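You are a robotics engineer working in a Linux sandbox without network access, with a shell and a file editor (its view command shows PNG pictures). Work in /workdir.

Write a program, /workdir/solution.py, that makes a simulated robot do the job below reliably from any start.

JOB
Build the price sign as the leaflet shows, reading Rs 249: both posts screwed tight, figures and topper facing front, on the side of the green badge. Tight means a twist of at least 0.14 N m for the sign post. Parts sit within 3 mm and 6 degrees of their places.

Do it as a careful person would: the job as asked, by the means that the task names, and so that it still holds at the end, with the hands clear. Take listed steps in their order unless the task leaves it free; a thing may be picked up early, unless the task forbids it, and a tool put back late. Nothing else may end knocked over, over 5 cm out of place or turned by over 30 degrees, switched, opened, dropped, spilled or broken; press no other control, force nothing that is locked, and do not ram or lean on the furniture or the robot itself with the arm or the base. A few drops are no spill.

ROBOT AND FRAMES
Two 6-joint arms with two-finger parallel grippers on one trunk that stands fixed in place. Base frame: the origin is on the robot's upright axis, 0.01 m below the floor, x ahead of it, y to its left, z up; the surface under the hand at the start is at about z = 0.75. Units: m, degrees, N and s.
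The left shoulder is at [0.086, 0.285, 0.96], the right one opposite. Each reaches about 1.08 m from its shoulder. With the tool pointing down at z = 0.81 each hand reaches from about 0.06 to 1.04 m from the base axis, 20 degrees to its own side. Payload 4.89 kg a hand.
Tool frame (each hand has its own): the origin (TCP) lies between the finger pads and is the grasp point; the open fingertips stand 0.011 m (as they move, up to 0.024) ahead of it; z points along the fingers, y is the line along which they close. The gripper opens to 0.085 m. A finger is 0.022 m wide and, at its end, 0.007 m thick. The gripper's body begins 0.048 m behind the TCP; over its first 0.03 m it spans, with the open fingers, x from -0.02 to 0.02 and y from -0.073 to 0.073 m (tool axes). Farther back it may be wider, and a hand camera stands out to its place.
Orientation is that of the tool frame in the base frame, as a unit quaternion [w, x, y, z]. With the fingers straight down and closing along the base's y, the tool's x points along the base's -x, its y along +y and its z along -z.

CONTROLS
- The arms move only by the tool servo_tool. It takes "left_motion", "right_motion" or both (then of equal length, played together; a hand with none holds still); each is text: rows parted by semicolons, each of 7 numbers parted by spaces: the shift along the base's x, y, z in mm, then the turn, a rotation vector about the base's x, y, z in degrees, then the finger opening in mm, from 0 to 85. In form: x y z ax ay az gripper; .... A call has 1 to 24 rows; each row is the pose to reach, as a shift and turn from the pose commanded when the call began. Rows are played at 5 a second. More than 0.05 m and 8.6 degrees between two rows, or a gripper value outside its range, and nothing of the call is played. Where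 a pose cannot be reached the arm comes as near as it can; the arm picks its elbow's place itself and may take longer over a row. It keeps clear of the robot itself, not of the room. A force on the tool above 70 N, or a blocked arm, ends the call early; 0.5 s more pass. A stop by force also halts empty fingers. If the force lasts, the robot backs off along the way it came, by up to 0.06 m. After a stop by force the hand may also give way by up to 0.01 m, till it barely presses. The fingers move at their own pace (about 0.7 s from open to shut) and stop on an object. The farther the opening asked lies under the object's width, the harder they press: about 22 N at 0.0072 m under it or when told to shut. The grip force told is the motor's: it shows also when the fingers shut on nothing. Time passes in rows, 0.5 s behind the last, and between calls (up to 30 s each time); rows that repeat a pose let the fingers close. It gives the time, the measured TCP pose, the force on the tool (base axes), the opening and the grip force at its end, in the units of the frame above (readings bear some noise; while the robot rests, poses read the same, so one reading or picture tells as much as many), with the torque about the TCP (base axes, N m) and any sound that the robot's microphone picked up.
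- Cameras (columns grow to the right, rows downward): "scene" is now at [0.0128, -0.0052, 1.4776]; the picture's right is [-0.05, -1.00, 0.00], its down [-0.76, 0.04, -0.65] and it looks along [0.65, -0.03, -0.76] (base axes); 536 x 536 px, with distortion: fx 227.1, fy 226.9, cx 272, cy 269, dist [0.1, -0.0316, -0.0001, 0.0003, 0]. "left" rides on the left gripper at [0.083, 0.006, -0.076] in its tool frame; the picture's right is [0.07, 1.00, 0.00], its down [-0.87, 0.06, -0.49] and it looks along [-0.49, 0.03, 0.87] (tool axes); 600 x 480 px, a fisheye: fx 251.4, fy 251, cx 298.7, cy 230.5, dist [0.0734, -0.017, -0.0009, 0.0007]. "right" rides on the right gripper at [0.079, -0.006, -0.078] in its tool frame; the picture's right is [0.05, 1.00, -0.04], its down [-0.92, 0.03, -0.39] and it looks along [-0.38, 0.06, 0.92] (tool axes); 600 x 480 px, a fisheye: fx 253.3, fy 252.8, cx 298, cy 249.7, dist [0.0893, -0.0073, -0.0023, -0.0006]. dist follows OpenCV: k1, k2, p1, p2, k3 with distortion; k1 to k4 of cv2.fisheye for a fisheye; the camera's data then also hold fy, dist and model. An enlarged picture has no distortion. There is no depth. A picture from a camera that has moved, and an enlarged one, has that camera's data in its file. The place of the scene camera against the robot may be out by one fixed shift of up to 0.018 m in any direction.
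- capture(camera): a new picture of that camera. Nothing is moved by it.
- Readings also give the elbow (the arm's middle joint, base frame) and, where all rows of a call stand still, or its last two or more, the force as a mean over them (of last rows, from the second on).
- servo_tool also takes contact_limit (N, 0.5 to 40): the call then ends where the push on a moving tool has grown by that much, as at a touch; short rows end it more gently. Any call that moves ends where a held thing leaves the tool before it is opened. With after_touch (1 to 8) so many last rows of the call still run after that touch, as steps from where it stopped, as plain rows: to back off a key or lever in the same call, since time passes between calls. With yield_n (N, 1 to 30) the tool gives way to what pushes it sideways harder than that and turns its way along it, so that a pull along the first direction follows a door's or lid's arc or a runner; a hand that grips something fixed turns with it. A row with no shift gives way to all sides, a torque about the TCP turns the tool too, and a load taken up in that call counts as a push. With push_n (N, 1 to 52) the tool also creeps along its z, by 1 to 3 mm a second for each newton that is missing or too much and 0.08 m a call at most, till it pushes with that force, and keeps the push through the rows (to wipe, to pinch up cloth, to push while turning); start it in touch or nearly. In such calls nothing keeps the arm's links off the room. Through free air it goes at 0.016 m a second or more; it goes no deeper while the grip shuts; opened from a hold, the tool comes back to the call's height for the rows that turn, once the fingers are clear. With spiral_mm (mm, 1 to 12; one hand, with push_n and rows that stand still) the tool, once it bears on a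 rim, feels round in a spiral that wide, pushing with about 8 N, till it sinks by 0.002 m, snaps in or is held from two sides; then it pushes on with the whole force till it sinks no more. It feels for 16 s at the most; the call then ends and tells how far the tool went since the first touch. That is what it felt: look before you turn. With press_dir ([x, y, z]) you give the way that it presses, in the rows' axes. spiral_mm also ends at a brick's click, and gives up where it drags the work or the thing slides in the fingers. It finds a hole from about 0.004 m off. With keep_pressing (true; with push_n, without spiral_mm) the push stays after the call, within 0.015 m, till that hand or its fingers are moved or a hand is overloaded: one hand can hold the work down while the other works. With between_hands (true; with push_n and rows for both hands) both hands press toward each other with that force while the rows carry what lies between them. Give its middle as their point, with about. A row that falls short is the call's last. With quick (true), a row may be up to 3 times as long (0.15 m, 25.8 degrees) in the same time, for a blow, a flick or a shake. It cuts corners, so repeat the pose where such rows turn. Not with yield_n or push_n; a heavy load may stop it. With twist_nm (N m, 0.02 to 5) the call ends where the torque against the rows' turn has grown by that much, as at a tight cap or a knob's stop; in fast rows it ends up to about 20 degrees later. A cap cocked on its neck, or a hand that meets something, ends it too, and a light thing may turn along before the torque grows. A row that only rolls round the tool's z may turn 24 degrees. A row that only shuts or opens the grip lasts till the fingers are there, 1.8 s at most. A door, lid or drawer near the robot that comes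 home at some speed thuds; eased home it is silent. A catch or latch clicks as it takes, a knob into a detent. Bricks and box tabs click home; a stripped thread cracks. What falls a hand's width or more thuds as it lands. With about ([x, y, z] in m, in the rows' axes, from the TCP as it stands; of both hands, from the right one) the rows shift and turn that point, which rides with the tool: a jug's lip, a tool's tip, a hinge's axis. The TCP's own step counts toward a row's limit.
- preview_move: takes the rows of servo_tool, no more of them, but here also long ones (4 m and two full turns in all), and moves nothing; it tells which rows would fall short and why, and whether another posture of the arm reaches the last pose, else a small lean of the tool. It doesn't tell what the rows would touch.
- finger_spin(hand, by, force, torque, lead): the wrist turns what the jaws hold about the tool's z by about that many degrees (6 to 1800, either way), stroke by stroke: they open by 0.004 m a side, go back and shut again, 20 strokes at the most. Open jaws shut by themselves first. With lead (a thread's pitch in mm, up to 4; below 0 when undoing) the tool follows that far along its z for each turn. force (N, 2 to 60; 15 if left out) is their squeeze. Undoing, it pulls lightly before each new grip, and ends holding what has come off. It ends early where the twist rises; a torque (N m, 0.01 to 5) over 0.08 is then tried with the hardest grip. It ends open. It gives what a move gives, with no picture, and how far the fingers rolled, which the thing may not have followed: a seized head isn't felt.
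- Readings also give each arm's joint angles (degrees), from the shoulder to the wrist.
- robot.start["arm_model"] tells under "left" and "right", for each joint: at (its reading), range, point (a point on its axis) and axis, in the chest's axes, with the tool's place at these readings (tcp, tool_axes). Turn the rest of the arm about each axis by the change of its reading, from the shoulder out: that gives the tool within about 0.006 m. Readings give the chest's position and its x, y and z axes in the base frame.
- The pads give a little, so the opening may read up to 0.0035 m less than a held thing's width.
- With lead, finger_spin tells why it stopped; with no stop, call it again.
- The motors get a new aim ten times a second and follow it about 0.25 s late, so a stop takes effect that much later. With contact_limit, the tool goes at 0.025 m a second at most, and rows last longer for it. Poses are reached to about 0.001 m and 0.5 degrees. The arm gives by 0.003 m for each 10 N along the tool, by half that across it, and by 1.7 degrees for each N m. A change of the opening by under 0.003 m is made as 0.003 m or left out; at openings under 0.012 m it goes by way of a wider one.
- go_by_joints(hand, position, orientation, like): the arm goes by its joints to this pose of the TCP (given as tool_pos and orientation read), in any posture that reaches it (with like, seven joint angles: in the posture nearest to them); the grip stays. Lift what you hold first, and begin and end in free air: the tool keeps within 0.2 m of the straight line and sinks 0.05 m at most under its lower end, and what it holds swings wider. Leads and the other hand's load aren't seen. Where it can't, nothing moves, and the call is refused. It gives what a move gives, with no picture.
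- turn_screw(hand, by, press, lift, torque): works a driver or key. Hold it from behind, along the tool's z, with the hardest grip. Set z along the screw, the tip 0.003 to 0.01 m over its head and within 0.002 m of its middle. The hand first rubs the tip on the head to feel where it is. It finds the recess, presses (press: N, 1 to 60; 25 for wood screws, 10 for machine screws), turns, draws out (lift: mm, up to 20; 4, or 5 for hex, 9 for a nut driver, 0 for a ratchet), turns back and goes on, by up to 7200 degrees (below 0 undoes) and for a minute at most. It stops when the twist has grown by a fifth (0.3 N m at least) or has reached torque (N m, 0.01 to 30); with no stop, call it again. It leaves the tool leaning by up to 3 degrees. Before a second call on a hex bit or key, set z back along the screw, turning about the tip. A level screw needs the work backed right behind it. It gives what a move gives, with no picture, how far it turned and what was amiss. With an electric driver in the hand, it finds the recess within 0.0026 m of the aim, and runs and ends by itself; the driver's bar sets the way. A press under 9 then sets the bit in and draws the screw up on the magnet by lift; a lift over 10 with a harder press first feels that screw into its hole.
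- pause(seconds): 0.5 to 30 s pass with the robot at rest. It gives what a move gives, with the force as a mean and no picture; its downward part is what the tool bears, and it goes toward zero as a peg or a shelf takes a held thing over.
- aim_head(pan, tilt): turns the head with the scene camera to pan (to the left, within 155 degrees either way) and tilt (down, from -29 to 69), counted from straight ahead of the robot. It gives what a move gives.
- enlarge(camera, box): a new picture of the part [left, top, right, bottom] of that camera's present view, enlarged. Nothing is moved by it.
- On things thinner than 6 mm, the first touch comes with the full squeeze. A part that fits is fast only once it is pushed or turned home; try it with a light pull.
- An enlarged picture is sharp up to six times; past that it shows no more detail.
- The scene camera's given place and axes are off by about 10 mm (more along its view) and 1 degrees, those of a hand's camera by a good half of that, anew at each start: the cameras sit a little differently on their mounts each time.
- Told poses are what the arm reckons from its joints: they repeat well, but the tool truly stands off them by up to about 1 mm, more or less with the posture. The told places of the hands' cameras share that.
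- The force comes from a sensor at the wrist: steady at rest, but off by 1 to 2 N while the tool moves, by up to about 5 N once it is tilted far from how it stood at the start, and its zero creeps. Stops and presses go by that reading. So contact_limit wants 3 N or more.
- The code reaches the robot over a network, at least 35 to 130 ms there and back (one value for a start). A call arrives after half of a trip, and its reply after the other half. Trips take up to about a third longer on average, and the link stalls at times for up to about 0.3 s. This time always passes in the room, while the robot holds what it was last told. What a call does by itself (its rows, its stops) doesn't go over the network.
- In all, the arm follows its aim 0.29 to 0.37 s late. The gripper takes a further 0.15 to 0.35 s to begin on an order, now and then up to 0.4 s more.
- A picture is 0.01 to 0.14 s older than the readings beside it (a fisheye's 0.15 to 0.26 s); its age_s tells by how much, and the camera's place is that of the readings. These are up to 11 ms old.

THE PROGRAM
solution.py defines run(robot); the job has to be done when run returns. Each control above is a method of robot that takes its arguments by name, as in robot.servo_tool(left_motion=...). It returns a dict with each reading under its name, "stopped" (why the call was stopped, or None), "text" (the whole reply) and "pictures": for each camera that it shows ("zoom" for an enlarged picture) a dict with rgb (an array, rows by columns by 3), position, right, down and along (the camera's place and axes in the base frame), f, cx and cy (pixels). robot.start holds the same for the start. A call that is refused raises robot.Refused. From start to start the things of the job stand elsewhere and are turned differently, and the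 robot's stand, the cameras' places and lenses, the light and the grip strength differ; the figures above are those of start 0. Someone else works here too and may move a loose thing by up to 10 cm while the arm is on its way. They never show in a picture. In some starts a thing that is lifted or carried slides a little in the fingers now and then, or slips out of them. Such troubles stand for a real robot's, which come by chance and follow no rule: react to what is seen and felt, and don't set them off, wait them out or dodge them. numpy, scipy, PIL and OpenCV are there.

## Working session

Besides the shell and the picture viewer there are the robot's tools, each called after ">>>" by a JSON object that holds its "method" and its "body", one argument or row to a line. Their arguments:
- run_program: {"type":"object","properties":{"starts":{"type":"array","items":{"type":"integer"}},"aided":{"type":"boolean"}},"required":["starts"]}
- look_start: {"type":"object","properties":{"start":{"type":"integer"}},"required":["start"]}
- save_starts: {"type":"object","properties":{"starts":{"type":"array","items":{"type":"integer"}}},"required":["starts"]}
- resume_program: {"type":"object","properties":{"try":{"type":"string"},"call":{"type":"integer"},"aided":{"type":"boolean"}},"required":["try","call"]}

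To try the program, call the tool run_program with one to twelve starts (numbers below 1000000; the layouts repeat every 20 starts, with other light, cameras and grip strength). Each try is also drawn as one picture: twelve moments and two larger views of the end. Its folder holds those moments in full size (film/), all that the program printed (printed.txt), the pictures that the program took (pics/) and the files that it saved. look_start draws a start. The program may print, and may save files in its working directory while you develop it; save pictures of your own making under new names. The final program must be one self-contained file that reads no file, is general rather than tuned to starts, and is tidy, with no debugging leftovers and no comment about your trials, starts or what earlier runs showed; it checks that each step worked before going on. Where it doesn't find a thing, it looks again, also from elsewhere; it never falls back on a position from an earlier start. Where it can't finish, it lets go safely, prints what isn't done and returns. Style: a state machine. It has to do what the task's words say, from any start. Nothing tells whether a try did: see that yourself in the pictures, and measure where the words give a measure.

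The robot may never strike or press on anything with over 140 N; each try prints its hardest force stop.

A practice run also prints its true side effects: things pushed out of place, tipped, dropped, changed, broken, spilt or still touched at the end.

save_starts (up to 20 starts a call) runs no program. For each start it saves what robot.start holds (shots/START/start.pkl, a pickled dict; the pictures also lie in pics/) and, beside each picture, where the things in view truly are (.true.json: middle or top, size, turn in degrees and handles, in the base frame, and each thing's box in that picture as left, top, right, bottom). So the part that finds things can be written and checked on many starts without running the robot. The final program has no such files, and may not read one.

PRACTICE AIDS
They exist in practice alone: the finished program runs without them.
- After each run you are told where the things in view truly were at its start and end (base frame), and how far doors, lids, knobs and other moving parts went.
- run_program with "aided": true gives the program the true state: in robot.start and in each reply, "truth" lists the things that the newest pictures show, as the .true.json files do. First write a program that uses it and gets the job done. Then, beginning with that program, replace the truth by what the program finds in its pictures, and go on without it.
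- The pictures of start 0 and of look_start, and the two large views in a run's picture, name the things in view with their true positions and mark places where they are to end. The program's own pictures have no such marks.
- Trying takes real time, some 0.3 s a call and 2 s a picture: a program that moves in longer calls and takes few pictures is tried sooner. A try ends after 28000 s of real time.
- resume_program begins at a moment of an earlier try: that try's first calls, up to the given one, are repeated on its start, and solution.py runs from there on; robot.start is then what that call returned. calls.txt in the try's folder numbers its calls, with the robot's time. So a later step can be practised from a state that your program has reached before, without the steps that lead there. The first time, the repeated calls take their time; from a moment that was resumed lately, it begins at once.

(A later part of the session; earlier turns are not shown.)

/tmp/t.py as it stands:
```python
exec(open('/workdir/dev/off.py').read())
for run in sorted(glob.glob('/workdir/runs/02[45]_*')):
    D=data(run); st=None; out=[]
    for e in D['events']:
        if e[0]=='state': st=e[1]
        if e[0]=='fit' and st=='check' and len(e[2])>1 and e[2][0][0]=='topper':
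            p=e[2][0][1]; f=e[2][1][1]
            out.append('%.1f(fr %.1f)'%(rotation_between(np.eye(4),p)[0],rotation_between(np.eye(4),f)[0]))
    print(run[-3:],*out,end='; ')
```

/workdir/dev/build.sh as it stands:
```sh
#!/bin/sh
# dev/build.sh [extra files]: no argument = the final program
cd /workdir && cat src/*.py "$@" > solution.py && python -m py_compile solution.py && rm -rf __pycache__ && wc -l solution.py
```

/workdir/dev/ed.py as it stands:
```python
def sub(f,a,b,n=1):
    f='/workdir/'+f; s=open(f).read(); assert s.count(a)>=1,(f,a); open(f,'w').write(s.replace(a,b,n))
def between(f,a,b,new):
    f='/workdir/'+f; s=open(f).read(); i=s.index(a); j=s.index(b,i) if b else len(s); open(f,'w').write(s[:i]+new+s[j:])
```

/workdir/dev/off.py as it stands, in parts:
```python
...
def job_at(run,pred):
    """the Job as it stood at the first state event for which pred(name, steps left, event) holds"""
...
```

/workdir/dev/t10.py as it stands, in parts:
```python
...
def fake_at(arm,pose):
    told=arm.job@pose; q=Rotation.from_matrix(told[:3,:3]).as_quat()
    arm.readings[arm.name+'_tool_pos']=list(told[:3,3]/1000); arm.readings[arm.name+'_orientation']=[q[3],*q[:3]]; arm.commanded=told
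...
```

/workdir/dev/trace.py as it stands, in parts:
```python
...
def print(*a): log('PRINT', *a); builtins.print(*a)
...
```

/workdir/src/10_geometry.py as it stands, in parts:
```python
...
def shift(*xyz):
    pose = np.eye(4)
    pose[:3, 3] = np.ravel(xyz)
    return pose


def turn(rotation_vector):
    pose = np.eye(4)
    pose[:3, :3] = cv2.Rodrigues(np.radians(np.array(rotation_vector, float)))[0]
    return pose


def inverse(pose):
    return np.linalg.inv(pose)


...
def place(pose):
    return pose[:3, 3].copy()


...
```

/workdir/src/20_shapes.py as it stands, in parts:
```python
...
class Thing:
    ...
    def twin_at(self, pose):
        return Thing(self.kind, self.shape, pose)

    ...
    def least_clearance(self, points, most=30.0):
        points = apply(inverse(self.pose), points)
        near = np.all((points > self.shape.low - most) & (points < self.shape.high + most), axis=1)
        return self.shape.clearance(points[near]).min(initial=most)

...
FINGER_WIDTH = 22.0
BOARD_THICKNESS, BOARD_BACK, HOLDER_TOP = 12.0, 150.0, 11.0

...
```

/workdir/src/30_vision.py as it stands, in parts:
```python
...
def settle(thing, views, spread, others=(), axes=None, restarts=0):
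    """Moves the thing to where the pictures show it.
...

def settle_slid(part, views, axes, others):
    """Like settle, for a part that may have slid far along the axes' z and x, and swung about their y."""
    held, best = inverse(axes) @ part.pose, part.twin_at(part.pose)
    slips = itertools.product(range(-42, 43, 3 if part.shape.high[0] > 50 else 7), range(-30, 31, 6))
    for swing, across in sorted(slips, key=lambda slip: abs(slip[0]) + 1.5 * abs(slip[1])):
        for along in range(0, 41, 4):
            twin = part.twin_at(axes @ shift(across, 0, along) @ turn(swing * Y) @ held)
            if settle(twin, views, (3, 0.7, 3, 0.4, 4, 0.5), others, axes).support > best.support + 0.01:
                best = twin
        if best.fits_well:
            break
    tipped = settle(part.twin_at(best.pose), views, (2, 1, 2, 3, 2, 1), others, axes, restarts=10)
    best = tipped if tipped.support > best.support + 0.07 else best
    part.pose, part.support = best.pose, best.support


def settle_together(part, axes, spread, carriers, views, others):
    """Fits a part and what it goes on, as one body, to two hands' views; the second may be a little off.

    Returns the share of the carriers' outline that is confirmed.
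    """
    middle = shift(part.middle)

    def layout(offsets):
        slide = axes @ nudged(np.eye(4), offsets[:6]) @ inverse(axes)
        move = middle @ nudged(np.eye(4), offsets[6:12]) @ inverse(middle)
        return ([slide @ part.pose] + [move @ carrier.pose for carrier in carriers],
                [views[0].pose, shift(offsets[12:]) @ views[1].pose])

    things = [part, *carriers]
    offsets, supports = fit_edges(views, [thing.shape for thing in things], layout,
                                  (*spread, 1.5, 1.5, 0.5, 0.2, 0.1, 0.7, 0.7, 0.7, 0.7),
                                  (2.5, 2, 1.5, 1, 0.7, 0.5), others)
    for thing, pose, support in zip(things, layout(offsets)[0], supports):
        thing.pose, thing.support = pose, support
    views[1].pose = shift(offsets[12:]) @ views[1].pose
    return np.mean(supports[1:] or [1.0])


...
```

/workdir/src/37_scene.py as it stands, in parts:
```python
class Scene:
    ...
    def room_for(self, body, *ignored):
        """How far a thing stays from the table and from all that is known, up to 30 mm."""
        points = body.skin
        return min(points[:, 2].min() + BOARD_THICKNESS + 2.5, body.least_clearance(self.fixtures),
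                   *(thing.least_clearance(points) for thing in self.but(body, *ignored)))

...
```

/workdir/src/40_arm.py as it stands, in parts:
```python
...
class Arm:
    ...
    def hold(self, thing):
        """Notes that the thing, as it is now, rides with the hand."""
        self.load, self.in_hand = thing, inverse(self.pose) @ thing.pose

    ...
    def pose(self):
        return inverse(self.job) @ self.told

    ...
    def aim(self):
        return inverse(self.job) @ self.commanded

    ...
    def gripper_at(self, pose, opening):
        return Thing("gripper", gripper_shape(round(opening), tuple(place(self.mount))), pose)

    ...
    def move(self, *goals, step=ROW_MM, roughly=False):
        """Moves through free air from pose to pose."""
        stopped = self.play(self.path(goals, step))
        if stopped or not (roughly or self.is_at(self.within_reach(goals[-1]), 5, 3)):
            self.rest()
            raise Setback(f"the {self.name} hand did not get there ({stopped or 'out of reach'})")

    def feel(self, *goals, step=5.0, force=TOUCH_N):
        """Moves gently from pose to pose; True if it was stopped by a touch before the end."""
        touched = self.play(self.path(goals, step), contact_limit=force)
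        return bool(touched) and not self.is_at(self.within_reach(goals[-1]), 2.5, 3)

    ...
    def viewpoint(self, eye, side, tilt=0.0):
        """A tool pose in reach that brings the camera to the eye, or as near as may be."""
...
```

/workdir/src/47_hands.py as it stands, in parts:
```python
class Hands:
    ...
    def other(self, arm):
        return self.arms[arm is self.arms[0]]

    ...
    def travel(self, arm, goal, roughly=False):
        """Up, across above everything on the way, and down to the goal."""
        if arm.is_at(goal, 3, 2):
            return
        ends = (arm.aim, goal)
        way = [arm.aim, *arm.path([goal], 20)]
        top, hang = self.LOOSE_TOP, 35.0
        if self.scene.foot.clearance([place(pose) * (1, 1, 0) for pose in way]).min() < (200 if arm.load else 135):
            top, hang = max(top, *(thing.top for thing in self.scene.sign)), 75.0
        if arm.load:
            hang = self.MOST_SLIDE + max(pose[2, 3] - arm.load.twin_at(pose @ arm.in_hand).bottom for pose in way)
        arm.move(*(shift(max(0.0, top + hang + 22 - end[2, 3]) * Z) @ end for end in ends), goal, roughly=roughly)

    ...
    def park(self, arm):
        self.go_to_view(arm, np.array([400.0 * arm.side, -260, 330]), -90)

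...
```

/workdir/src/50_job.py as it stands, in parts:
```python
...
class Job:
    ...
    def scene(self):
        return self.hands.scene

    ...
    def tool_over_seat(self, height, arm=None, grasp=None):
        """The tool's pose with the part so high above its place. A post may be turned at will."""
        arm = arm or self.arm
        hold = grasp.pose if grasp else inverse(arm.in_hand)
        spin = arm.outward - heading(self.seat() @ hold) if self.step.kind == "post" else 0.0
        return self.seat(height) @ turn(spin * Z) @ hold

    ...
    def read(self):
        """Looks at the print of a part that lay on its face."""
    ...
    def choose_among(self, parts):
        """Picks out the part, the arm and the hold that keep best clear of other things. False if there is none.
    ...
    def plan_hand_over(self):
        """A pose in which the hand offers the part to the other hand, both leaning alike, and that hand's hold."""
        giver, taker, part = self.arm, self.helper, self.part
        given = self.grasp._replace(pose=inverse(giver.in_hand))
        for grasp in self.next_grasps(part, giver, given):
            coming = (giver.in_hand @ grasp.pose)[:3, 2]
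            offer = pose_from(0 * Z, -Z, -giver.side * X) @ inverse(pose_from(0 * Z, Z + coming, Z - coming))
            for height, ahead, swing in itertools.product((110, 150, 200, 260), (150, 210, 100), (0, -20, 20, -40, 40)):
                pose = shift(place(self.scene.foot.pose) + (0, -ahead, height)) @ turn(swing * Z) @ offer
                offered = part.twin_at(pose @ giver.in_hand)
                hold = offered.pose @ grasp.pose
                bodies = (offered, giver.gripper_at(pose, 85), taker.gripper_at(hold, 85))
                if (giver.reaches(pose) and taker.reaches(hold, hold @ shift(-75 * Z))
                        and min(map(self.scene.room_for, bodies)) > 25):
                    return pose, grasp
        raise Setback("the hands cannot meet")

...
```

```bash
cd /workdir && cat > /tmp/e.py <<'E'
exec(open('/workdir/dev/ed.py').read())
between('src/30_vision.py','def settle_slid','def settle_together','''def settle_slid(part, views, axes, others):
    """Like settle, for a part that may have slid far along the axes' z and x, swung about their y, or tipped."""
    held, best = inverse(axes) @ part.pose, part.twin_at(part.pose)
    slips = itertools.product(range(-42, 43, 3 if part.shape.high[0] > 50 else 7), range(-30, 31, 6))
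    for tried, (swing, across) in enumerate(sorted(slips, key=lambda slip: abs(slip[0]) + 1.5 * abs(slip[1]))):
        for along in range(0, 41, 4):
            twin = part.twin_at(axes @ shift(across, 0, along) @ turn(swing * Y) @ held)
            if settle(twin, views, (3, 0.7, 3, 0.4, 4, 0.5), others, axes).support > best.support + 0.01:
                best = twin
        if best.fits_well or tried % 20 == 19:
            tipped = settle(part.twin_at(best.pose), views, (2, 1, 2, 3, 2, 1), others, axes, restarts=10)
            best = tipped if tipped.support > best.support + 0.07 else best
        if best.fits_well:
            break
    part.pose, part.support = best.pose, best.support


''')
sub('src/47_hands.py','''        """Up, across above everything on the way, and down to the goal."""
''','''        """Up, across above everything on the way, and down to the goal.

        A post would roll if it fell, so it is drawn away from the table's front edge as it rises.
        """
''')
sub('src/47_hands.py','''        ends = (arm.aim, goal)
''','''        rolls = arm.load is not None and arm.load.kind == "post"
        ends = (shift(rolls * max(0.0, BOARD_FRONT - 60 - arm.aim[1, 3]) * Y) @ arm.aim, goal)
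''')
sub('src/20_shapes.py','BOARD_THICKNESS, BOARD_BACK, HOLDER_TOP = 12.0, 150.0, 11.0','BOARD_THICKNESS, BOARD_FRONT, BOARD_BACK, HOLDER_TOP = 12.0, -110.0, 150.0, 11.0')
sub('src/50_job.py','''        """A pose in which the hand offers the part to the other hand, both leaning alike, and that hand's hold."""
        giver, taker, part = self.arm, self.helper, self.part
''','''        """A pose in which the hand offers the part to the other hand, both leaning alike, and that hand's hold.

        A post would roll if it fell, so it changes hands over the board where there is room for that.
        """
        giver, taker, part = self.arm, self.helper, self.part
        distances = (80, 150, 210) if part.kind == "post" else (150, 210, 100)
''')
sub('src/50_job.py','(110, 150, 200, 260), (150, 210, 100), (0','(110, 150, 200, 260), distances, (0')
E
python /tmp/e.py; grep -n "BOARD_" src/*.py | cut -c1-170; python /tmp/t.py >/dev/null; cat dev/t10.py; cat > /tmp/t2.py <<'E'
exec(open('/workdir/dev/off.py').read())
for run in '025_start601 025_start607 025_start619 025_start603 025_start612 025_start613 025_start617 024_start502 024_start504 024_start506 024_start509 024_start514 024_start518'.split():
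    for left in (8,7):
        try: j=job_at(run,lambda n,s,e:n=='find_part' and s==left)
        except StopIteration: continue
        if not j.choose_among([t for t in j.scene.loose if t.kind=='post']) or j.grasp.final: continue
        j.arm.in_hand=inverse(j.grasp.pose); j.scene.loose.remove(j.part)
        p,g=j.plan_hand_over(); print(run[-3:],left,place(p),p[:3,2],g.final,end=' | ')
    print()
E
python /tmp/t2.py
```

```text
src/20_shapes.py:213:BOARD_THICKNESS, BOARD_FRONT, BOARD_BACK, HOLDER_TOP = 12.0, -110.0, 150.0, 11.0
src/35_search.py:84:    across, back = np.meshgrid(np.arange(-400, 400, 2), BOARD_BACK + np.arange(0, 170, 2))
src/35_search.py:85:    table = np.stack([across, back, np.full_like(back, -BOARD_THICKNESS)], -1)
src/35_search.py:92:    pose = shift(x, y, -BOARD_THICKNESS) @ turn(wrap(bearing((dx, dy)), 180) * Z)
src/37_scene.py:34:        return min(points[:, 2].min() + BOARD_THICKNESS + 2.5, body.least_clearance(self.fixtures),
src/37_scene.py:63:        post, levels = self.shapes["post"], (0, -BOARD_THICKNESS, self.scale * FOOT_TOP)[:3 if fallen else 1]
src/37_scene.py:85:        low, high = centre[:2] - 220, np.minimum(centre[:2] + 220, (np.inf, BOARD_BACK + 90))
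src/37_scene.py:86:        for lump in silhouettes.lumps((*low, 2 - BOARD_THICKNESS), (*high, 190)):
src/37_scene.py:113:        return (any(map(thing.overlaps, self.but(thing, *ignored))) or thing.bottom < -BOARD_THICKNESS - 6
src/47_hands.py:34:        ends = (shift(rolls * max(0.0, BOARD_FRONT - 60 - arm.aim[1, 3]) * Y) @ arm.aim, goal)
src/47_hands.py:135:        behind = block((0, BOARD_BACK + 80, 0), (400, 90, 0))
src/50_job.py:438:        poses = [shift(*(spot - part.middle[:2]), -BOARD_THICKNESS - part.bottom) @ part.pose for spot in spots]
# offline: choose_among / plan_hand_over on normal starts
exec(open('/workdir/dev/off.py').read())
def fake_at(arm,pose):
    told=arm.job@pose; q=Rotation.from_matrix(told[:3,:3]).as_quat()
    arm.readings[arm.name+'_tool_pos']=list(told[:3,3]/1000); arm.readings[arm.name+'_orientation']=[q[3],*q[:3]]; arm.commanded=told
def trial(j,tag):
    t0=time.time()
    parts=[t for t in j.scene.loose if t.kind==j.step.kind]
    parts=[p for p in parts if p.label==j.step.label] or [p for p in parts if not p.label]
    ok=j.choose_among(parts); t1=time.time()
    if not ok: print(tag,j.step.name,'NO GRASP',len(parts),'%.1fs'%(t1-t0),flush=True); return False
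    arm,part,g=j.arm,j.part,j.grasp; pose=part.pose@g.pose
    s='%s %s %s partlean %.0f side %.0f lean %.0f at %s w%.0f o%.0f c%.1f final %d room %.1f %.1fs'%(tag,j.step.name,arm.name,lean(part.pose),heading(pose),lean(pose),apply(g.pose,fingertip(g.width)*Z).round(),g.width,g.opening,g.cost,g.final,room_to_take(arm,j.scene,part,g,-9),t1-t0)
    fake_at(arm,pose); arm.readings[arm.name+'_width']=g.width/1000; arm.hold(part); j.scene.loose.remove(part)
    w=way_out(arm,j.scene); t2=time.time()
    if len(w)>1: s+=' wayout %s'%(place(w[1])-place(pose)).round()
    s+=' %.1fs'%(t2-t1)
    for n in range(3):
        if j.can_insert(j.arm,j.grasp): break
        t2=time.time()
        try: p,g2=j.plan_hand_over()
        except Setback as e: s+='\n      FAIL %s %.1fs'%(e,time.time()-t2); break
        part.pose=p@j.arm.in_hand; j.arm.load=None
        s+='\n      hand over at %s lean %.0f/%.0f rolls %.0f/%.0f take %s z %s final %d c%.1f %.1fs'%(place(p).round(),lean(p@turn(180*X)),lean(part.pose@g2.pose@turn(180*X)),j.arm.roll_of(p),j.helper.roll_of(part.pose@g2.pose),apply(g2.pose,fingertip(g2.width)*Z).round(),g2.pose[:3,2].round(1),g2.final,g2.cost,time.time()-t2)
        j.arm=j.helper; j.grasp=g2; fake_at(j.arm,part.pose@g2.pose); j.arm.hold(part)
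    j.arm.load=None
    print(s,flush=True); return True
if __name__=='__main__':
  for run in sys.argv[1:]:
    for left in (8,7,6,5,4,3,2,1):
        try: j=job_at(run,lambda n,s,e:n=='pick' and s==left)
        except StopIteration: continue
        trial(j,run)
601 8 [  0. -80. 110.] [ 0.71  0.   -0.71] True | 601 7 [ -0.77 -79.7  109.38] [ 0.71  0.   -0.71] True | 
607 8 [  0. -80. 110.] [ 0.71  0.   -0.71] True | 607 7 [ -0.42 -79.84 109.44] [ 0.82  0.   -0.57] True | 
619 8 [  0. -80. 110.] [ 0.71  0.   -0.71] True | 619 7 [ -0.12 -80.07 109.7 ] [ 0.71  0.   -0.71] True | 
603 7 [  0.45 -79.63 109.68] [ 0.71  0.   -0.71] True | 
612 7 [  0.39 -79.7  109.55] [ 0.71  0.   -0.71] True | 
613 7 [  0.04 -80.23 109.88] [ 0.71  0.   -0.71] True | 
617 7 [ -0.11 -79.96 109.72] [ 0.71  0.   -0.71] True | 
502 8 [  0. -80. 110.] [ 0.71  0.   -0.71] True | 502 7 [ -0.75 -79.96 109.89] [ 0.71  0.   -0.71] True | 
504 7 [  0.13 -79.95 109.67] [ 0.71  0.   -0.71] True | 
506 7 [  0.21 -79.9  109.6 ] [ 0.71  0.   -0.71] True | 
509 7 [  0.41 -80.02 109.58] [ 0.71  0.   -0.71] True | 
514 7 [ -0.02 -79.93 109.87] [ 0.71  0.   -0.71] True | 
518 7 [  0.37 -79.96 109.49] [ 0.71  0.   -0.71] True | 
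```

```bash
cd /workdir && cat > dev/t19.py <<'E'
# offline: clearance along all rows of a post's hand-over
src=open('/workdir/dev/t10.py').read().split('def trial')[0]; exec(src)
def play(self,rows,**k):
    o=J.hands.other(self)
    for row in rows:
        fake_at(self,row); g=self.gripper_at(row,self.opening or 26)
        r=J.scene.room_for(g)
        if self.load: self.load.pose=row@self.in_hand; r=min(r,J.scene.room_for(self.load))
        M.append((r,o.gripper_at(o.pose,o.opening or 26).least_clearance(g.skin)))
Arm.play=play
def leg(f):
    M.clear(); f(); return '%.0f/%.0f'%tuple(np.min(M,0))
M=[]
for run in sys.argv[1:]:
    for left in (8,7):
        try: J=j=job_at(run,lambda n,s,e:n=='find_part' and s==left)
        except StopIteration: continue
        if not j.choose_among([t for t in j.scene.loose if t.kind=='post']) or j.grasp.final: continue
        a,b,H=j.arm,j.helper,j.hands
        fake_at(b,b.viewpoint(np.array([400.0*b.side,-260,330]),-90))
        fake_at(a,j.part.pose@j.grasp.pose); a.hold(j.part); a.opening=0; j.scene.loose.remove(j.part); fake_at(a,shift(19*Z)@a.pose)
        p,g=j.plan_hand_over()
        out=[leg(lambda:H.travel(a,p)),leg(lambda:H.travel(b,j.part.pose@g.pose@shift(-75*Z)))]
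        b.opening=g.opening+6; out.append(leg(lambda:b.feel(j.part.pose@g.pose))); b.hold(j.part); b.opening=0; a.load=None; a.opening=38
        out.append(leg(lambda:a.move(a.aim@shift(-70*Z)))); a.opening=85; out.append(leg(lambda:H.park(a)))
        j.arm,j.grasp=b,g; out.append(leg(lambda:H.travel(b,j.tool_over_seat(j.depth+45),roughly=True)))
        print(run[-3:],left,*out,flush=True)
E
python dev/t19.py 025_start601 025_start607 025_start619 025_start603 025_start612 025_start613 025_start617 024_start502 024_start504 024_start506 024_start509 024_start514 024_start518
```

```text
601 8 30/30 30/30 30/17 30/23 30/30 30/30
601 7 30/30 30/30 30/17 30/23 30/30 30/30
607 8 30/30 30/30 30/17 30/23 30/30 30/30
607 7 25/30 30/30 30/25 30/30 30/30 30/30
619 8 30/30 30/30 30/17 30/23 30/30 30/30
619 7 30/30 30/30 30/17 30/23 30/30 30/30
603 7 30/30 30/30 30/16 30/22 30/30 30/30
612 7 30/30 30/30 30/16 30/23 30/30 30/30
613 7 30/30 30/30 30/16 30/22 30/30 30/30
617 7 30/30 30/30 30/17 30/23 30/30 30/30
502 8 30/30 30/30 30/16 30/22 30/30 30/30
502 7 30/30 30/30 30/9 30/16 30/30 30/30
504 7 30/30 30/30 30/17 30/23 30/30 30/30
506 7 25/30 30/30 30/16 30/22 30/30 30/30
509 7 30/30 30/30 30/17 30/23 30/30 30/30
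514 7 30/30 30/30 30/10 30/17 30/30 30/30
518 7 30/30 30/30 30/16 30/22 30/30 30/30
```

```bash
cd /workdir && cat src/00_head.py src/10_geometry.py | head -45; cat src/37_scene.py; sed -n 1,210p src/35_search.py
```

```text
"""Builds the price sign, reading Rs 249: two posts screwed tight, the frame, four tiles and the topper.

The green badge gives the foot's place and its front, and the foot serves to calibrate both hand cameras.
Each part is then found, read and picked up, passed from hand to hand if it lies, lined up under the other
hand's camera, lowered by feel and checked in its place. The state machine that does this is Job, at the end.
"""

import enum
import functools
import itertools
from collections import namedtuple

import cv2
import numpy as np
from scipy import ndimage
from scipy.optimize import least_squares
from scipy.spatial.transform import Rotation

# ----------------------------------------------------------------------------
# Poses. Lengths are in mm, angles in degrees, poses are 4 x 4 matrices.
# ----------------------------------------------------------------------------

X, Y, Z = np.eye(3)


def shift(*xyz):
    pose = np.eye(4)
    pose[:3, 3] = np.ravel(xyz)
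    return pose


def turn(rotation_vector):
    pose = np.eye(4)
    pose[:3, :3] = cv2.Rodrigues(np.radians(np.array(rotation_vector, float)))[0]
    return pose


def inverse(pose):
    return np.linalg.inv(pose)


def apply(pose, points):
    return np.asarray(points, float) @ pose[:3, :3].T + pose[:3, 3]


class Scene:
    """What is known to be where. fixtures are points on the board and its holders."""

    PIECES = {"topper": 1, "tile": 8, "frame": 1, "post": 2}
    ON_THE_LEVEL = (2.5, 2.5, 0.5, 0.3, 0.3, 5.0)
    NEAR_THE_LEVEL = (2.5, 2.5, 1.2, 2.0, 2.0, 4.0)
    ANYHOW = (2.5, 2.5, 2.5, 4.0, 4.0, 4.0)
    CONFIRMED = {"topper": 0.55, "tile": 0.55, "frame": 0.55, "post": 0.5}

    def __init__(self, scale, foot_pose):
        self.scale = scale
        self.shapes = kit_shapes(scale)
        self.foot = Thing("foot", self.shapes["foot"], foot_pose)
        self.sign = [self.foot]
        self.loose, self.bystanders, self.surveyed = [], [], []
        self.fixtures = np.zeros((0, 3))
        self.random = np.random.default_rng(0)

    def but(self, *left_out):
        return [thing for thing in self.sign + self.loose + self.bystanders if thing not in left_out]

    def missing(self, kind):
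        return self.PIECES[kind] - sum(thing.kind == kind for thing in self.but())

    def is_on_foot(self, thing):
        return self.foot.clearance([thing.middle * (1, 1, 0)])[0] < 1

    def knows_round(self, point):
        return any(np.abs(point - centre)[:2].max() < 130 for centre in self.surveyed)

    def room_for(self, body, *ignored):
        """How far a thing stays from the table and from all that is known, up to 30 mm."""
        points = body.skin
        return min(points[:, 2].min() + BOARD_THICKNESS + 2.5, body.least_clearance(self.fixtures),
                   *(thing.least_clearance(points) for thing in self.but(body, *ignored)))

    def update(self, views, centre, fallen, hint):
        """Drops what has gone from the patch round the centre, and adds what is new there.

        With fallen, things are also looked for as a fall may have left them. hint is a thing that may be there.
        """
        self.surveyed.append(centre)
        for thing in list(self.loose):
            if sum(view.shows(thing.corners, self.but(thing)).mean() > 0.7 for view in views) > 1:
                spread = self.ON_THE_LEVEL if lean(thing.pose) < 2 else self.ANYHOW
                if settle(thing, views, spread, self.but(thing), restarts=4).support < self.CONFIRMED[thing.kind]:
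                    self.loose.remove(thing)
        ground = Ground(views, centre, 190, self.but(self.foot))
        for kind in ("topper", "tile", "frame"):
            self.add_by_outline(ground, kind, [np.eye(4)], self.ON_THE_LEVEL, doubt=0.12 * fallen)
            while fallen and self.missing(kind) and self.add_by_colour(ground, centre, kind):
                pass
        elsewhere = np.abs(self.fixtures - centre)[:, :2].max(1) > 130
        self.fixtures = np.vstack([self.fixtures[elsewhere], ground.holders()])
        self.add_posts(ground, fallen)
        if hint:
            self.add_best(ground, [hint.twin_at(hint.pose)], self.ANYHOW, doubt=0.05)
        self.fixtures = np.vstack([self.fixtures, ground.board()])
        for thing in self.unread():
            self.read(thing, views)

    def add_posts(self, ground, fallen):
        post, levels = self.shapes["post"], (0, -BOARD_THICKNESS, self.scale * FOOT_TOP)[:3 if fallen else 1]
        restings = [resting for level in levels for resting in (shift(level * Z), lying_post(post, level))]
        restings += [lying_post(post, level, angle) for level in levels[:2] for angle in (-16, -8, 8, 16, 24) if fallen]
        self.add_by_outline(ground, "post", restings, self.NEAR_THE_LEVEL if fallen else self.ON_THE_LEVEL)

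    def add_by_outline(self, ground, kind, restings, spread, doubt=0.0):
        """Adds the things of a kind that rest in one of the given ways. Guesses at one spot are rivals."""
        shape, count = self.shapes[kind], self.missing(kind)
        scored = [guess for resting in restings if count for guess in ground.likely_poses(shape, resting, count + 3)]
        guesses = [Thing(kind, shape, pose) for score, pose in sorted(scored, key=lambda guess: -guess[0])
                   if score > (0.27 if kind == "post" else 0.38)]
        while guesses and self.missing(kind):
            near = [guess for guess in guesses if distance(guess.middle, guesses[0].middle) < 20 * (kind == "post") + 1]
            guesses = [guess for guess in guesses if guess not in near]
            twins = [guess for guess in near if not self.is_taken(guess)][:5]
            twins += [twin.turned_over(Z) for twin in twins if kind == "frame"]
            if twins:
                self.add_best(ground, twins, spread, doubt)

    def add_by_colour(self, ground, centre, kind):
        """Adds one plate of a kind, in whatever pose. False if there is none."""
        silhouettes = Silhouettes(ground.views, self.shapes[kind], self.but())
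        low, high = centre[:2] - 220, np.minimum(centre[:2] + 220, (np.inf, BOARD_BACK + 90))
        for lump in silhouettes.lumps((*low, 2 - BOARD_THICKNESS), (*high, 190)):
            thing = Thing(kind, self.shapes[kind], silhouettes.likely_pose(lump, self.random))
            axes = (0 * X, X, Y, Z)[:{"tile": 1, "topper": 2, "frame": 4}[kind]]
            twins = [twin.turned_over(axis) for twin in (thing.levelled(), thing) for axis in axes]
            if self.add_best(ground, twins, self.ANYHOW):
                return True
        return False

    def add_best(self, ground, twins, spread, doubt=0.0):
        """Adds the twin that fits the views best, in place of any worse fit to the same thing. False if none fits."""
        others = [other for other in self.but() if other in self.sign or not twins[0].overlaps(other)]
        twins = sorted((settle(twin, ground.views, spread, others) for twin in twins), key=lambda twin: -twin.support)
        if 0.3 < twins[0].support < 0.75:
            twins = [settle(twin, ground.views, spread, others, restarts=12) for twin in twins[:3]]
        thing = max(twins, key=lambda twin: twin.support)
        worse = [other for other in self.loose
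                 if other.kind == thing.kind and other.support < thing.support and thing.overlaps(other)]
        if (thing.support < self.CONFIRMED[thing.kind] + doubt or self.is_taken(thing, *worse)
                or not (worse or self.missing(thing.kind))):
            return False
        self.loose = [other for other in self.loose if other not in worse] + [thing]
        ground.leave_out([thing])
        return True

    def is_taken(self, thing, *ignored):
        """Whether something else is known to be in the thing's place."""
        holders = self.fixtures[self.fixtures[:, 2] > 0]
        return (any(map(thing.overlaps, self.but(thing, *ignored))) or thing.bottom < -BOARD_THICKNESS - 6
                or thing.kind == "post" and np.sum(thing.clearance(holders) < 0) > 25)

    def unread(self):
        return [thing for thing in self.loose if thing.kind in ("tile", "topper") and not thing.label]

    def read(self, thing, views):
        """Notes what a tile or the topper says, and on which side."""
        twins = [thing.turned_over(axis) for axis in (0 * Z, Z, Y, X)[:4 if thing.kind == "tile" else 2]]
        readings = [(*read_front(twin, views, self.but(thing)), twin) for twin in twins]
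        _, label, twin = max(readings, key=lambda reading: reading[0] + 0.1 * reading[2].stands)
        if label:
            thing.pose, thing.label = twin.pose, label
        elif label == "":
            thing.pose = twin.turned_over(Z).pose
            thing.label = "offer" if thing.kind == "topper" else thing.label

    def move_sign(self, foot_pose):
        move = foot_pose @ inverse(self.foot.pose)
        for thing in self.sign:
            thing.pose = move @ thing.pose


class Ground:
    """Views of a patch of the work surface. The first three, less the known things, are laid flat at a pixel a mm."""

    def __init__(self, views, centre, half, known):
        self.views, self.corner, self.size = views, np.array(centre[:2]) - half, 2 * half
        self.pictures = [view.rgb.copy() for view in views[:3]]
        self.fields = {}
        self.leave_out(known)

    def leave_out(self, things):
        for view, picture in zip(self.views, self.pictures):
            picture[view.covered_by(things)] = np.nan
        self.fields = {}

    def laid_flat(self, pictures, height):
        square = self.size * np.array([(0.4, 0.4), (0.6, 0.4), (0.6, 0.6), (0.4, 0.6)], np.float32)
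        for view, picture in zip(self.views, pictures):
            pixels = view.project(np.c_[self.corner + square, np.full(4, height)]).astype(np.float32)
            yield cv2.warpPerspective(picture, cv2.getPerspectiveTransform(pixels, square),
                                      (self.size, self.size), borderValue=(np.nan,) * 3)

    def field(self, height):
        """The direction of the edges on which the views agree, as cosine and sine of twice its angle."""
        if height not in self.fields:
            each = []
            for view, flat in zip(self.views, self.laid_flat(self.pictures, height)):
                down, across = np.gradient(flat, axis=(0, 1))
                xx, yy, xy = (np.sum(a * b, 2) for a, b in ((across, across), (down, down), (across, down)))
                each.append(np.array([yy - xx, -2 * xy]) / (xx + yy + (2 + 3 * view.grain) ** 2))
            self.fields[height] = (np.nansum(each, 0) / np.isfinite(each).sum(0).clip(2)).astype(np.float32)
        return self.fields[height]

    def likely_poses(self, shape, resting, count):
        """The poses at which the shape's outline from above best matches the edges, each after its score."""
        resting = shift(-apply(resting, shape.middle) * (1, 1, 0)) @ resting
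        points, along, _ = shape.outline(apply(inverse(resting), 3000 * Z), resting[2, :3])
        some = slice(None, None, len(points) // 60 + 1)
        points, along = apply(resting, points[some]), along[some] @ resting[:3, :3].T
        radius = int(np.linalg.norm(points[:, :2], axis=1).max()) + 2
        heights = 4 * np.round(points[:, 2] / 4)
        fields = {height: np.pad(self.field(height), ((0,), (radius,), (radius,))) for height in set(heights)}
        period = 180 if len(shape.boxes) and lean(resting) < 1 else 360
        best = np.zeros((self.size // 2,) * 2, np.float32)
        headings = np.zeros_like(best)
        for angle in np.arange(0, period, np.degrees(2.5 / radius) if radius > 16 else period):
            spots = np.round(apply(turn(angle * Z), points)).astype(int) + radius
            twice = 2 * (np.arctan2(along[:, 1], along[:, 0]) + np.radians(angle)).astype(np.float32)
            score = np.zeros_like(best)
            for (x, y, _), height, cosine, sine in zip(spots, heights, np.cos(twice), np.sin(twice)):
                part = fields[height][:, y:y + self.size:2, x:x + self.size:2]
                score += cosine * part[0] + sine * part[1]
            headings[score > best] = angle
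            best = np.maximum(best, score)
        best /= len(points)
        peaks = np.argwhere((best == ndimage.maximum_filter(best, 7)) & (best > 0.22))
        return [(best[y, x], shift(*(self.corner + (2 * x, 2 * y)), 0) @ turn(headings[y, x] * Z) @ resting)
                for y, x in sorted(peaks, key=lambda peak: -best[tuple(peak)])[:count]]

    def spots(self, mask, step, height):
        spots = self.corner + step * np.argwhere(mask[::step, ::step])[:, ::-1]
        return np.c_[spots, np.full(len(spots), height)]

    def holders(self):
        """Points on top of the board's wooden pegs, racks and sockets."""
        whole = self.laid_flat([view.rgb for view in self.views[:3]], HOLDER_TOP - 2)
        brown = [np.nan_to_num(channel(flat, "brown"), nan=1) for flat in whole]
        votes = np.array([cv2.morphologyEx(tone, cv2.MORPH_TOPHAT, np.ones((31, 31))) > 0.1 for tone in brown])
        hidden = np.isnan([flat[..., 0] for flat in self.laid_flat(self.pictures, HOLDER_TOP - 2)])
        wooden = ndimage.binary_opening((votes | hidden).all(0) & (votes & ~hidden).any(0), np.ones((3, 3)))
        pieces = ndimage.label(wooden)[0]
        small = [max(pieces[extent].shape) < 70 for extent in ndimage.find_objects(pieces)]
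        return self.spots(np.array([False, *small])[pieces], 2, HOLDER_TOP)

    def board(self):
        """Points just under the top of the board, which is greyer than the table."""
        brown = np.fmin.reduce(channel(np.array(list(self.laid_flat(self.pictures, 0))), "brown"))
        board, table = np.nanpercentile(brown, (5, 90))
        grey = (brown < (board + table) / 2) & (table - board > 0.06)
        return self.spots(ndimage.binary_opening(ndimage.binary_closing(grey), np.ones((7, 7))), 4, -2.5)


def find_leaflet(view):
    """A list with the leaflet that leans back behind the board, found by its lower edge; empty if there is none."""
    across, back = np.meshgrid(np.arange(-400, 400, 2), BOARD_BACK + np.arange(0, 170, 2))
    table = np.stack([across, back, np.full_like(back, -BOARD_THICKNESS)], -1)
    light = channel(view.sample(view.project(table)), "light")
    white = ndimage.binary_opening(light > np.percentile(light, (30, 97)).mean(), np.ones((3, 3)))
    edge = table[white.argmax(0), np.arange(table.shape[1])][white.any(0)]
    if len(edge) < 100:
        return []
    dx, dy, x, y = cv2.fitLine(edge[:, :2].astype(np.float32), cv2.DIST_L1, 0, 0.01, 0.01).ravel()
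    pose = shift(x, y, -BOARD_THICKNESS) @ turn(wrap(bearing((dx, dy)), 180) * Z)
    along, off, _ = apply(inverse(pose), edge).T
    along = along[np.abs(off) < 25]
    return [Thing("leaflet", Shape([(along.min(), along.max(), 0, 40, 0, 340)], colour="light"), pose @ turn(-33 * X))]


class Silhouettes:
    """The patches of a plate's colour that no known thing accounts for. They tell its pose, however it fell."""

    def __init__(self, views, shape, known):
        self.views, self.patches, self.bare, self.to_rim = views, [], [], []
        self.middle, self.half = shape.plate.mean(1), np.ptp(shape.plate, axis=1) / 2
        contrast, gap = (0.45, 7) if shape.colour == "light" else (0.6, 3)
        for view in views:
            tone = channel(view.rgb, shape.colour)
            usual, most = np.percentile(tone, (50, 99.9))
            patches = tone > usual + max(0.15, contrast * (most - usual))
            patches = ndimage.binary_fill_holes(ndimage.binary_closing(patches, iterations=gap))
            patches &= ~view.covered_by([thing for thing in known if thing.shape.colour == shape.colour])
            bare = ~patches & ~view.covered_by([thing for thing in known + view.blockers if thing.kind != "foot"])
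            self.patches.append(patches)
            self.bare.append(np.pad(bare[4:-4, 4:-4], 4))
            self.to_rim.append(ndimage.distance_transform_edt(~(patches & ndimage.binary_dilation(self.bare[-1]))))

    @staticmethod
    def pixels(view, points):
        pixels = (view.project(points) + 0.5).clip(0, np.subtract(view.rgb.shape[1::-1], 1)).astype(int)
        return pixels[..., 1], pixels[..., 0]

    def lumps(self, low, high):
        """Groups of points between two corners that show in the colour twice or more, and never as bare ground."""
        points = np.stack(np.meshgrid(*map(np.arange, low, high, (4, 4, 4))), -1)
        votes = 0
        for view, patches, bare in zip(self.views, self.patches, self.bare):
            votes += (patches - 100 * bare)[self.pixels(view, points)]
        groups = ndimage.label(ndimage.binary_dilation(votes > 1))[0][votes > 1]
        sizes = np.bincount(groups)
        return [points[votes > 1][groups == group] for group in np.argsort(-sizes)[:4] if sizes[group] > 40]

    def misfit(self, middles, axes, reach):
        """For plates at many poses, how far their rims are from those of the patches, in shares of the reach."""
        outward = np.repeat([X, -X, Z, -Z], 8, 0)
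        rim = (outward + np.cross(outward, Y) * np.tile(np.linspace(-0.9, 0.9, 8), 4)[:, None]) * self.half
        total = 0.0
        for view, patches, bare, to_rim in zip(self.views, self.patches, self.bare, self.to_rim):
            eyes = (view.eye - middles)[:, None] @ axes
            face = np.sign(eyes[..., 1] * np.sum((rim - eyes) * outward, 2))
            at = self.pixels(view, middles[:, None] + (rim + face[..., None] * self.half * Y) @ axes.swapaxes(1, 2))
            gaps = to_rim[at] * ((middles - view.eye) @ view.pose[:3, 2:3]).clip(100) / view.f / reach
            total += np.minimum(gaps, 0.75 + 0.25 * patches[at] + 0.75 * bare[at]).mean(1)
        return total

    def likely_pose(self, lump, random):
        """The pose in the lump that best matches the patches. Poses are thrown at random and then improved."""
        axes = Rotation.from_quat(random.normal(size=(12000, 4))).as_matrix()
        middles = random.choice(lump, 12000) + np.sum(axes * self.half * random.uniform(-1, 1, (12000, 1, 3)) ** 3, 2)
        for reach, count in ((16, 400), (10, 150), (6, 60), (4, 20), (2.5, 8), (2.5, 1)):
            best = np.argsort(self.misfit(middles, axes, reach))[:count]
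            for _ in range(10):
                jolts = reach * random.normal(size=(10 * count, 6)) * np.tile(np.linspace(0, 0.5, 10), count)[:, None]
                turns = Rotation.from_rotvec(jolts[:, 3:] / self.half[[2, 0, 0]]).as_matrix()
                middles, axes = middles[best].repeat(10, 0) + jolts[:, :3], axes[best].repeat(10, 0) @ turns
                best = 10 * np.arange(count) + self.misfit(middles, axes, reach).reshape(-1, 10).argmin(1)
            middles, axes = middles[best], axes[best]
        return pose_from(middles[0], axes[0, :, 2], axes[0, :, 0]) @ shift(-self.middle)


# The strokes of the tiles' figures, as x and y from the tile's top left corner.
FIGURES = {
    "Rs": [(8, 43, 8, 23, 13, 23, 16, 27, 13, 32, 10, 32, 19, 43), (33, 30, 28, 29, 26, 32, 33, 39, 31, 43, 25, 42)],
    "2": [(12, 18, 16, 15, 21, 14, 27, 17, 29, 24, 26, 32, 13, 50, 31, 50)],
    "4": [(26, 52, 26, 14, 10, 39, 33, 39)],
    "5": [(29, 14, 17, 14, 17, 28, 22, 28, 28, 32, 30, 39, 27, 47, 20, 50, 12, 47)],
    "7": [(11, 14, 30, 14, 15, 51)],
    "9": [(16, 51, 28, 36, 31, 26, 28, 17, 21, 14, 14, 17, 11, 25, 14, 33, 21, 36, 27, 35)],
}


def front_face(thing, views, others, size):
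    """A plate's front laid flat from the view that shows it best, and where it shows; None if none does."""
    (x0, x1), (front, _), (z0, z1) = thing.shape.boxes[0]
    across, down = np.meshgrid(np.linspace(x0, x1, size[0]), np.linspace(z1, z0, size[1]))
    points = apply(thing.pose, np.stack([across, np.full_like(across, front), down], -1))
    best, best_merit = None, 0.0
    for view in views:
        squareness = -thing.pose[:3, 1] @ unit(view.eye - points.mean((0, 1)))
        if squareness > 0.25:
            shown = view.shows(points.reshape(-1, 3), others).reshape(across.shape)
            if shown.mean() > 0.5 and squareness * shown.mean() ** 2 > best_merit:
                best, best_merit = (view.sample(view.project(points)), shown), squareness * shown.mean() ** 2
    return best


def read_front(thing, views, others):
    """How sure it is what a tile's or the topper's front says, and what: "" if blank, None if unclear."""
    face = front_face(thing, views, others, (43, 67) if thing.kind == "tile" else (222, 42))
    if face is None:
        return 0.0, None
    rgb, shown = face
    if thing.kind == "topper":
        green = rgb[8:-8, 20:-20, 1][shown[8:-8, 20:-20]]
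        letters = np.mean(green > 1.5 * np.percentile(green, 30) + 8)
        return (1.0, "offer") if letters > 0.15 else (0.5, "") if letters < 0.05 else (0.0, None)
    light = rgb[..., :2].sum(2)
    ink = 1 - light / cv2.morphologyEx(light, cv2.MORPH_CLOSE, np.ones((15, 15))).clip(1)
    ink, shown = ink[6:51, 4:-4], shown[6:51, 4:-4]
    if np.sum((ink > 0.2)[:32] & shown[:32]) < 0.02 * shown[:32].sum():
        return 0.5, ""
    likeness = {}
    for label, strokes in FIGURES.items():
        figure = cv2.polylines(np.zeros((67, 43), np.uint8), [np.reshape(stroke, (-1, 2)) for stroke in strokes],
                               False, 1, 4 // len(strokes))
        figure = cv2.GaussianBlur(figure.astype(np.float32), (0, 0), 1.2)
        likeness[label] = max(np.corrcoef(ink[shown], figure[6 + y:51 + y, 4 + x:x - 4][shown])[0, 1]
                              for x, y in itertools.product(range(-2, 3), range(-3, 4)))
    second, first = sorted(likeness, key=likeness.get)[-2:]
    return (likeness[first], first) if likeness[first] > max(0.65, likeness[second] + 0.05) else (0.0, None)
```

```bash
cd /workdir && dev/build.sh && awk 'length>120' solution.py; python - <<'E'
import ast,re,collections
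s=open('/workdir/solution.py').read(); t=ast.parse(s)
words=collections.Counter(re.findall(r'\w+',s))
names=[n.name for n in ast.walk(t) if isinstance(n,(ast.FunctionDef,ast.ClassDef))]+[n.id for n in ast.walk(t) if isinstance(n,ast.Name) and isinstance(n.ctx,ast.Store)]+[n.attr for n in ast.walk(t) if isinstance(n,ast.Attribute) and isinstance(n.ctx,ast.Store)]
print('unused:',sorted({n for n in names if words[n]<2}))
print([w for w in ('truth','pickle','open(','imwrite','trial','TODO') if w in s])
E
grep -n "print(" solution.py; rm -rf keep/src_026; cp -r src keep/src_026; cp solution.py keep/solution_026.py; md5sum solution.py
```

```text
2080 solution.py
unused: []
[]
1593:                print(f"Setback in {state.value}: {setback}")
1596:        print("Not done: " + ", ".join(step.name for step in self.steps) if self.steps else "The sign is built.")
1701:            print(f"The {self.step.name} is nowhere to be seen.")
265e5c63d9c62cc84bf9642d9e69700f  solution.py
```

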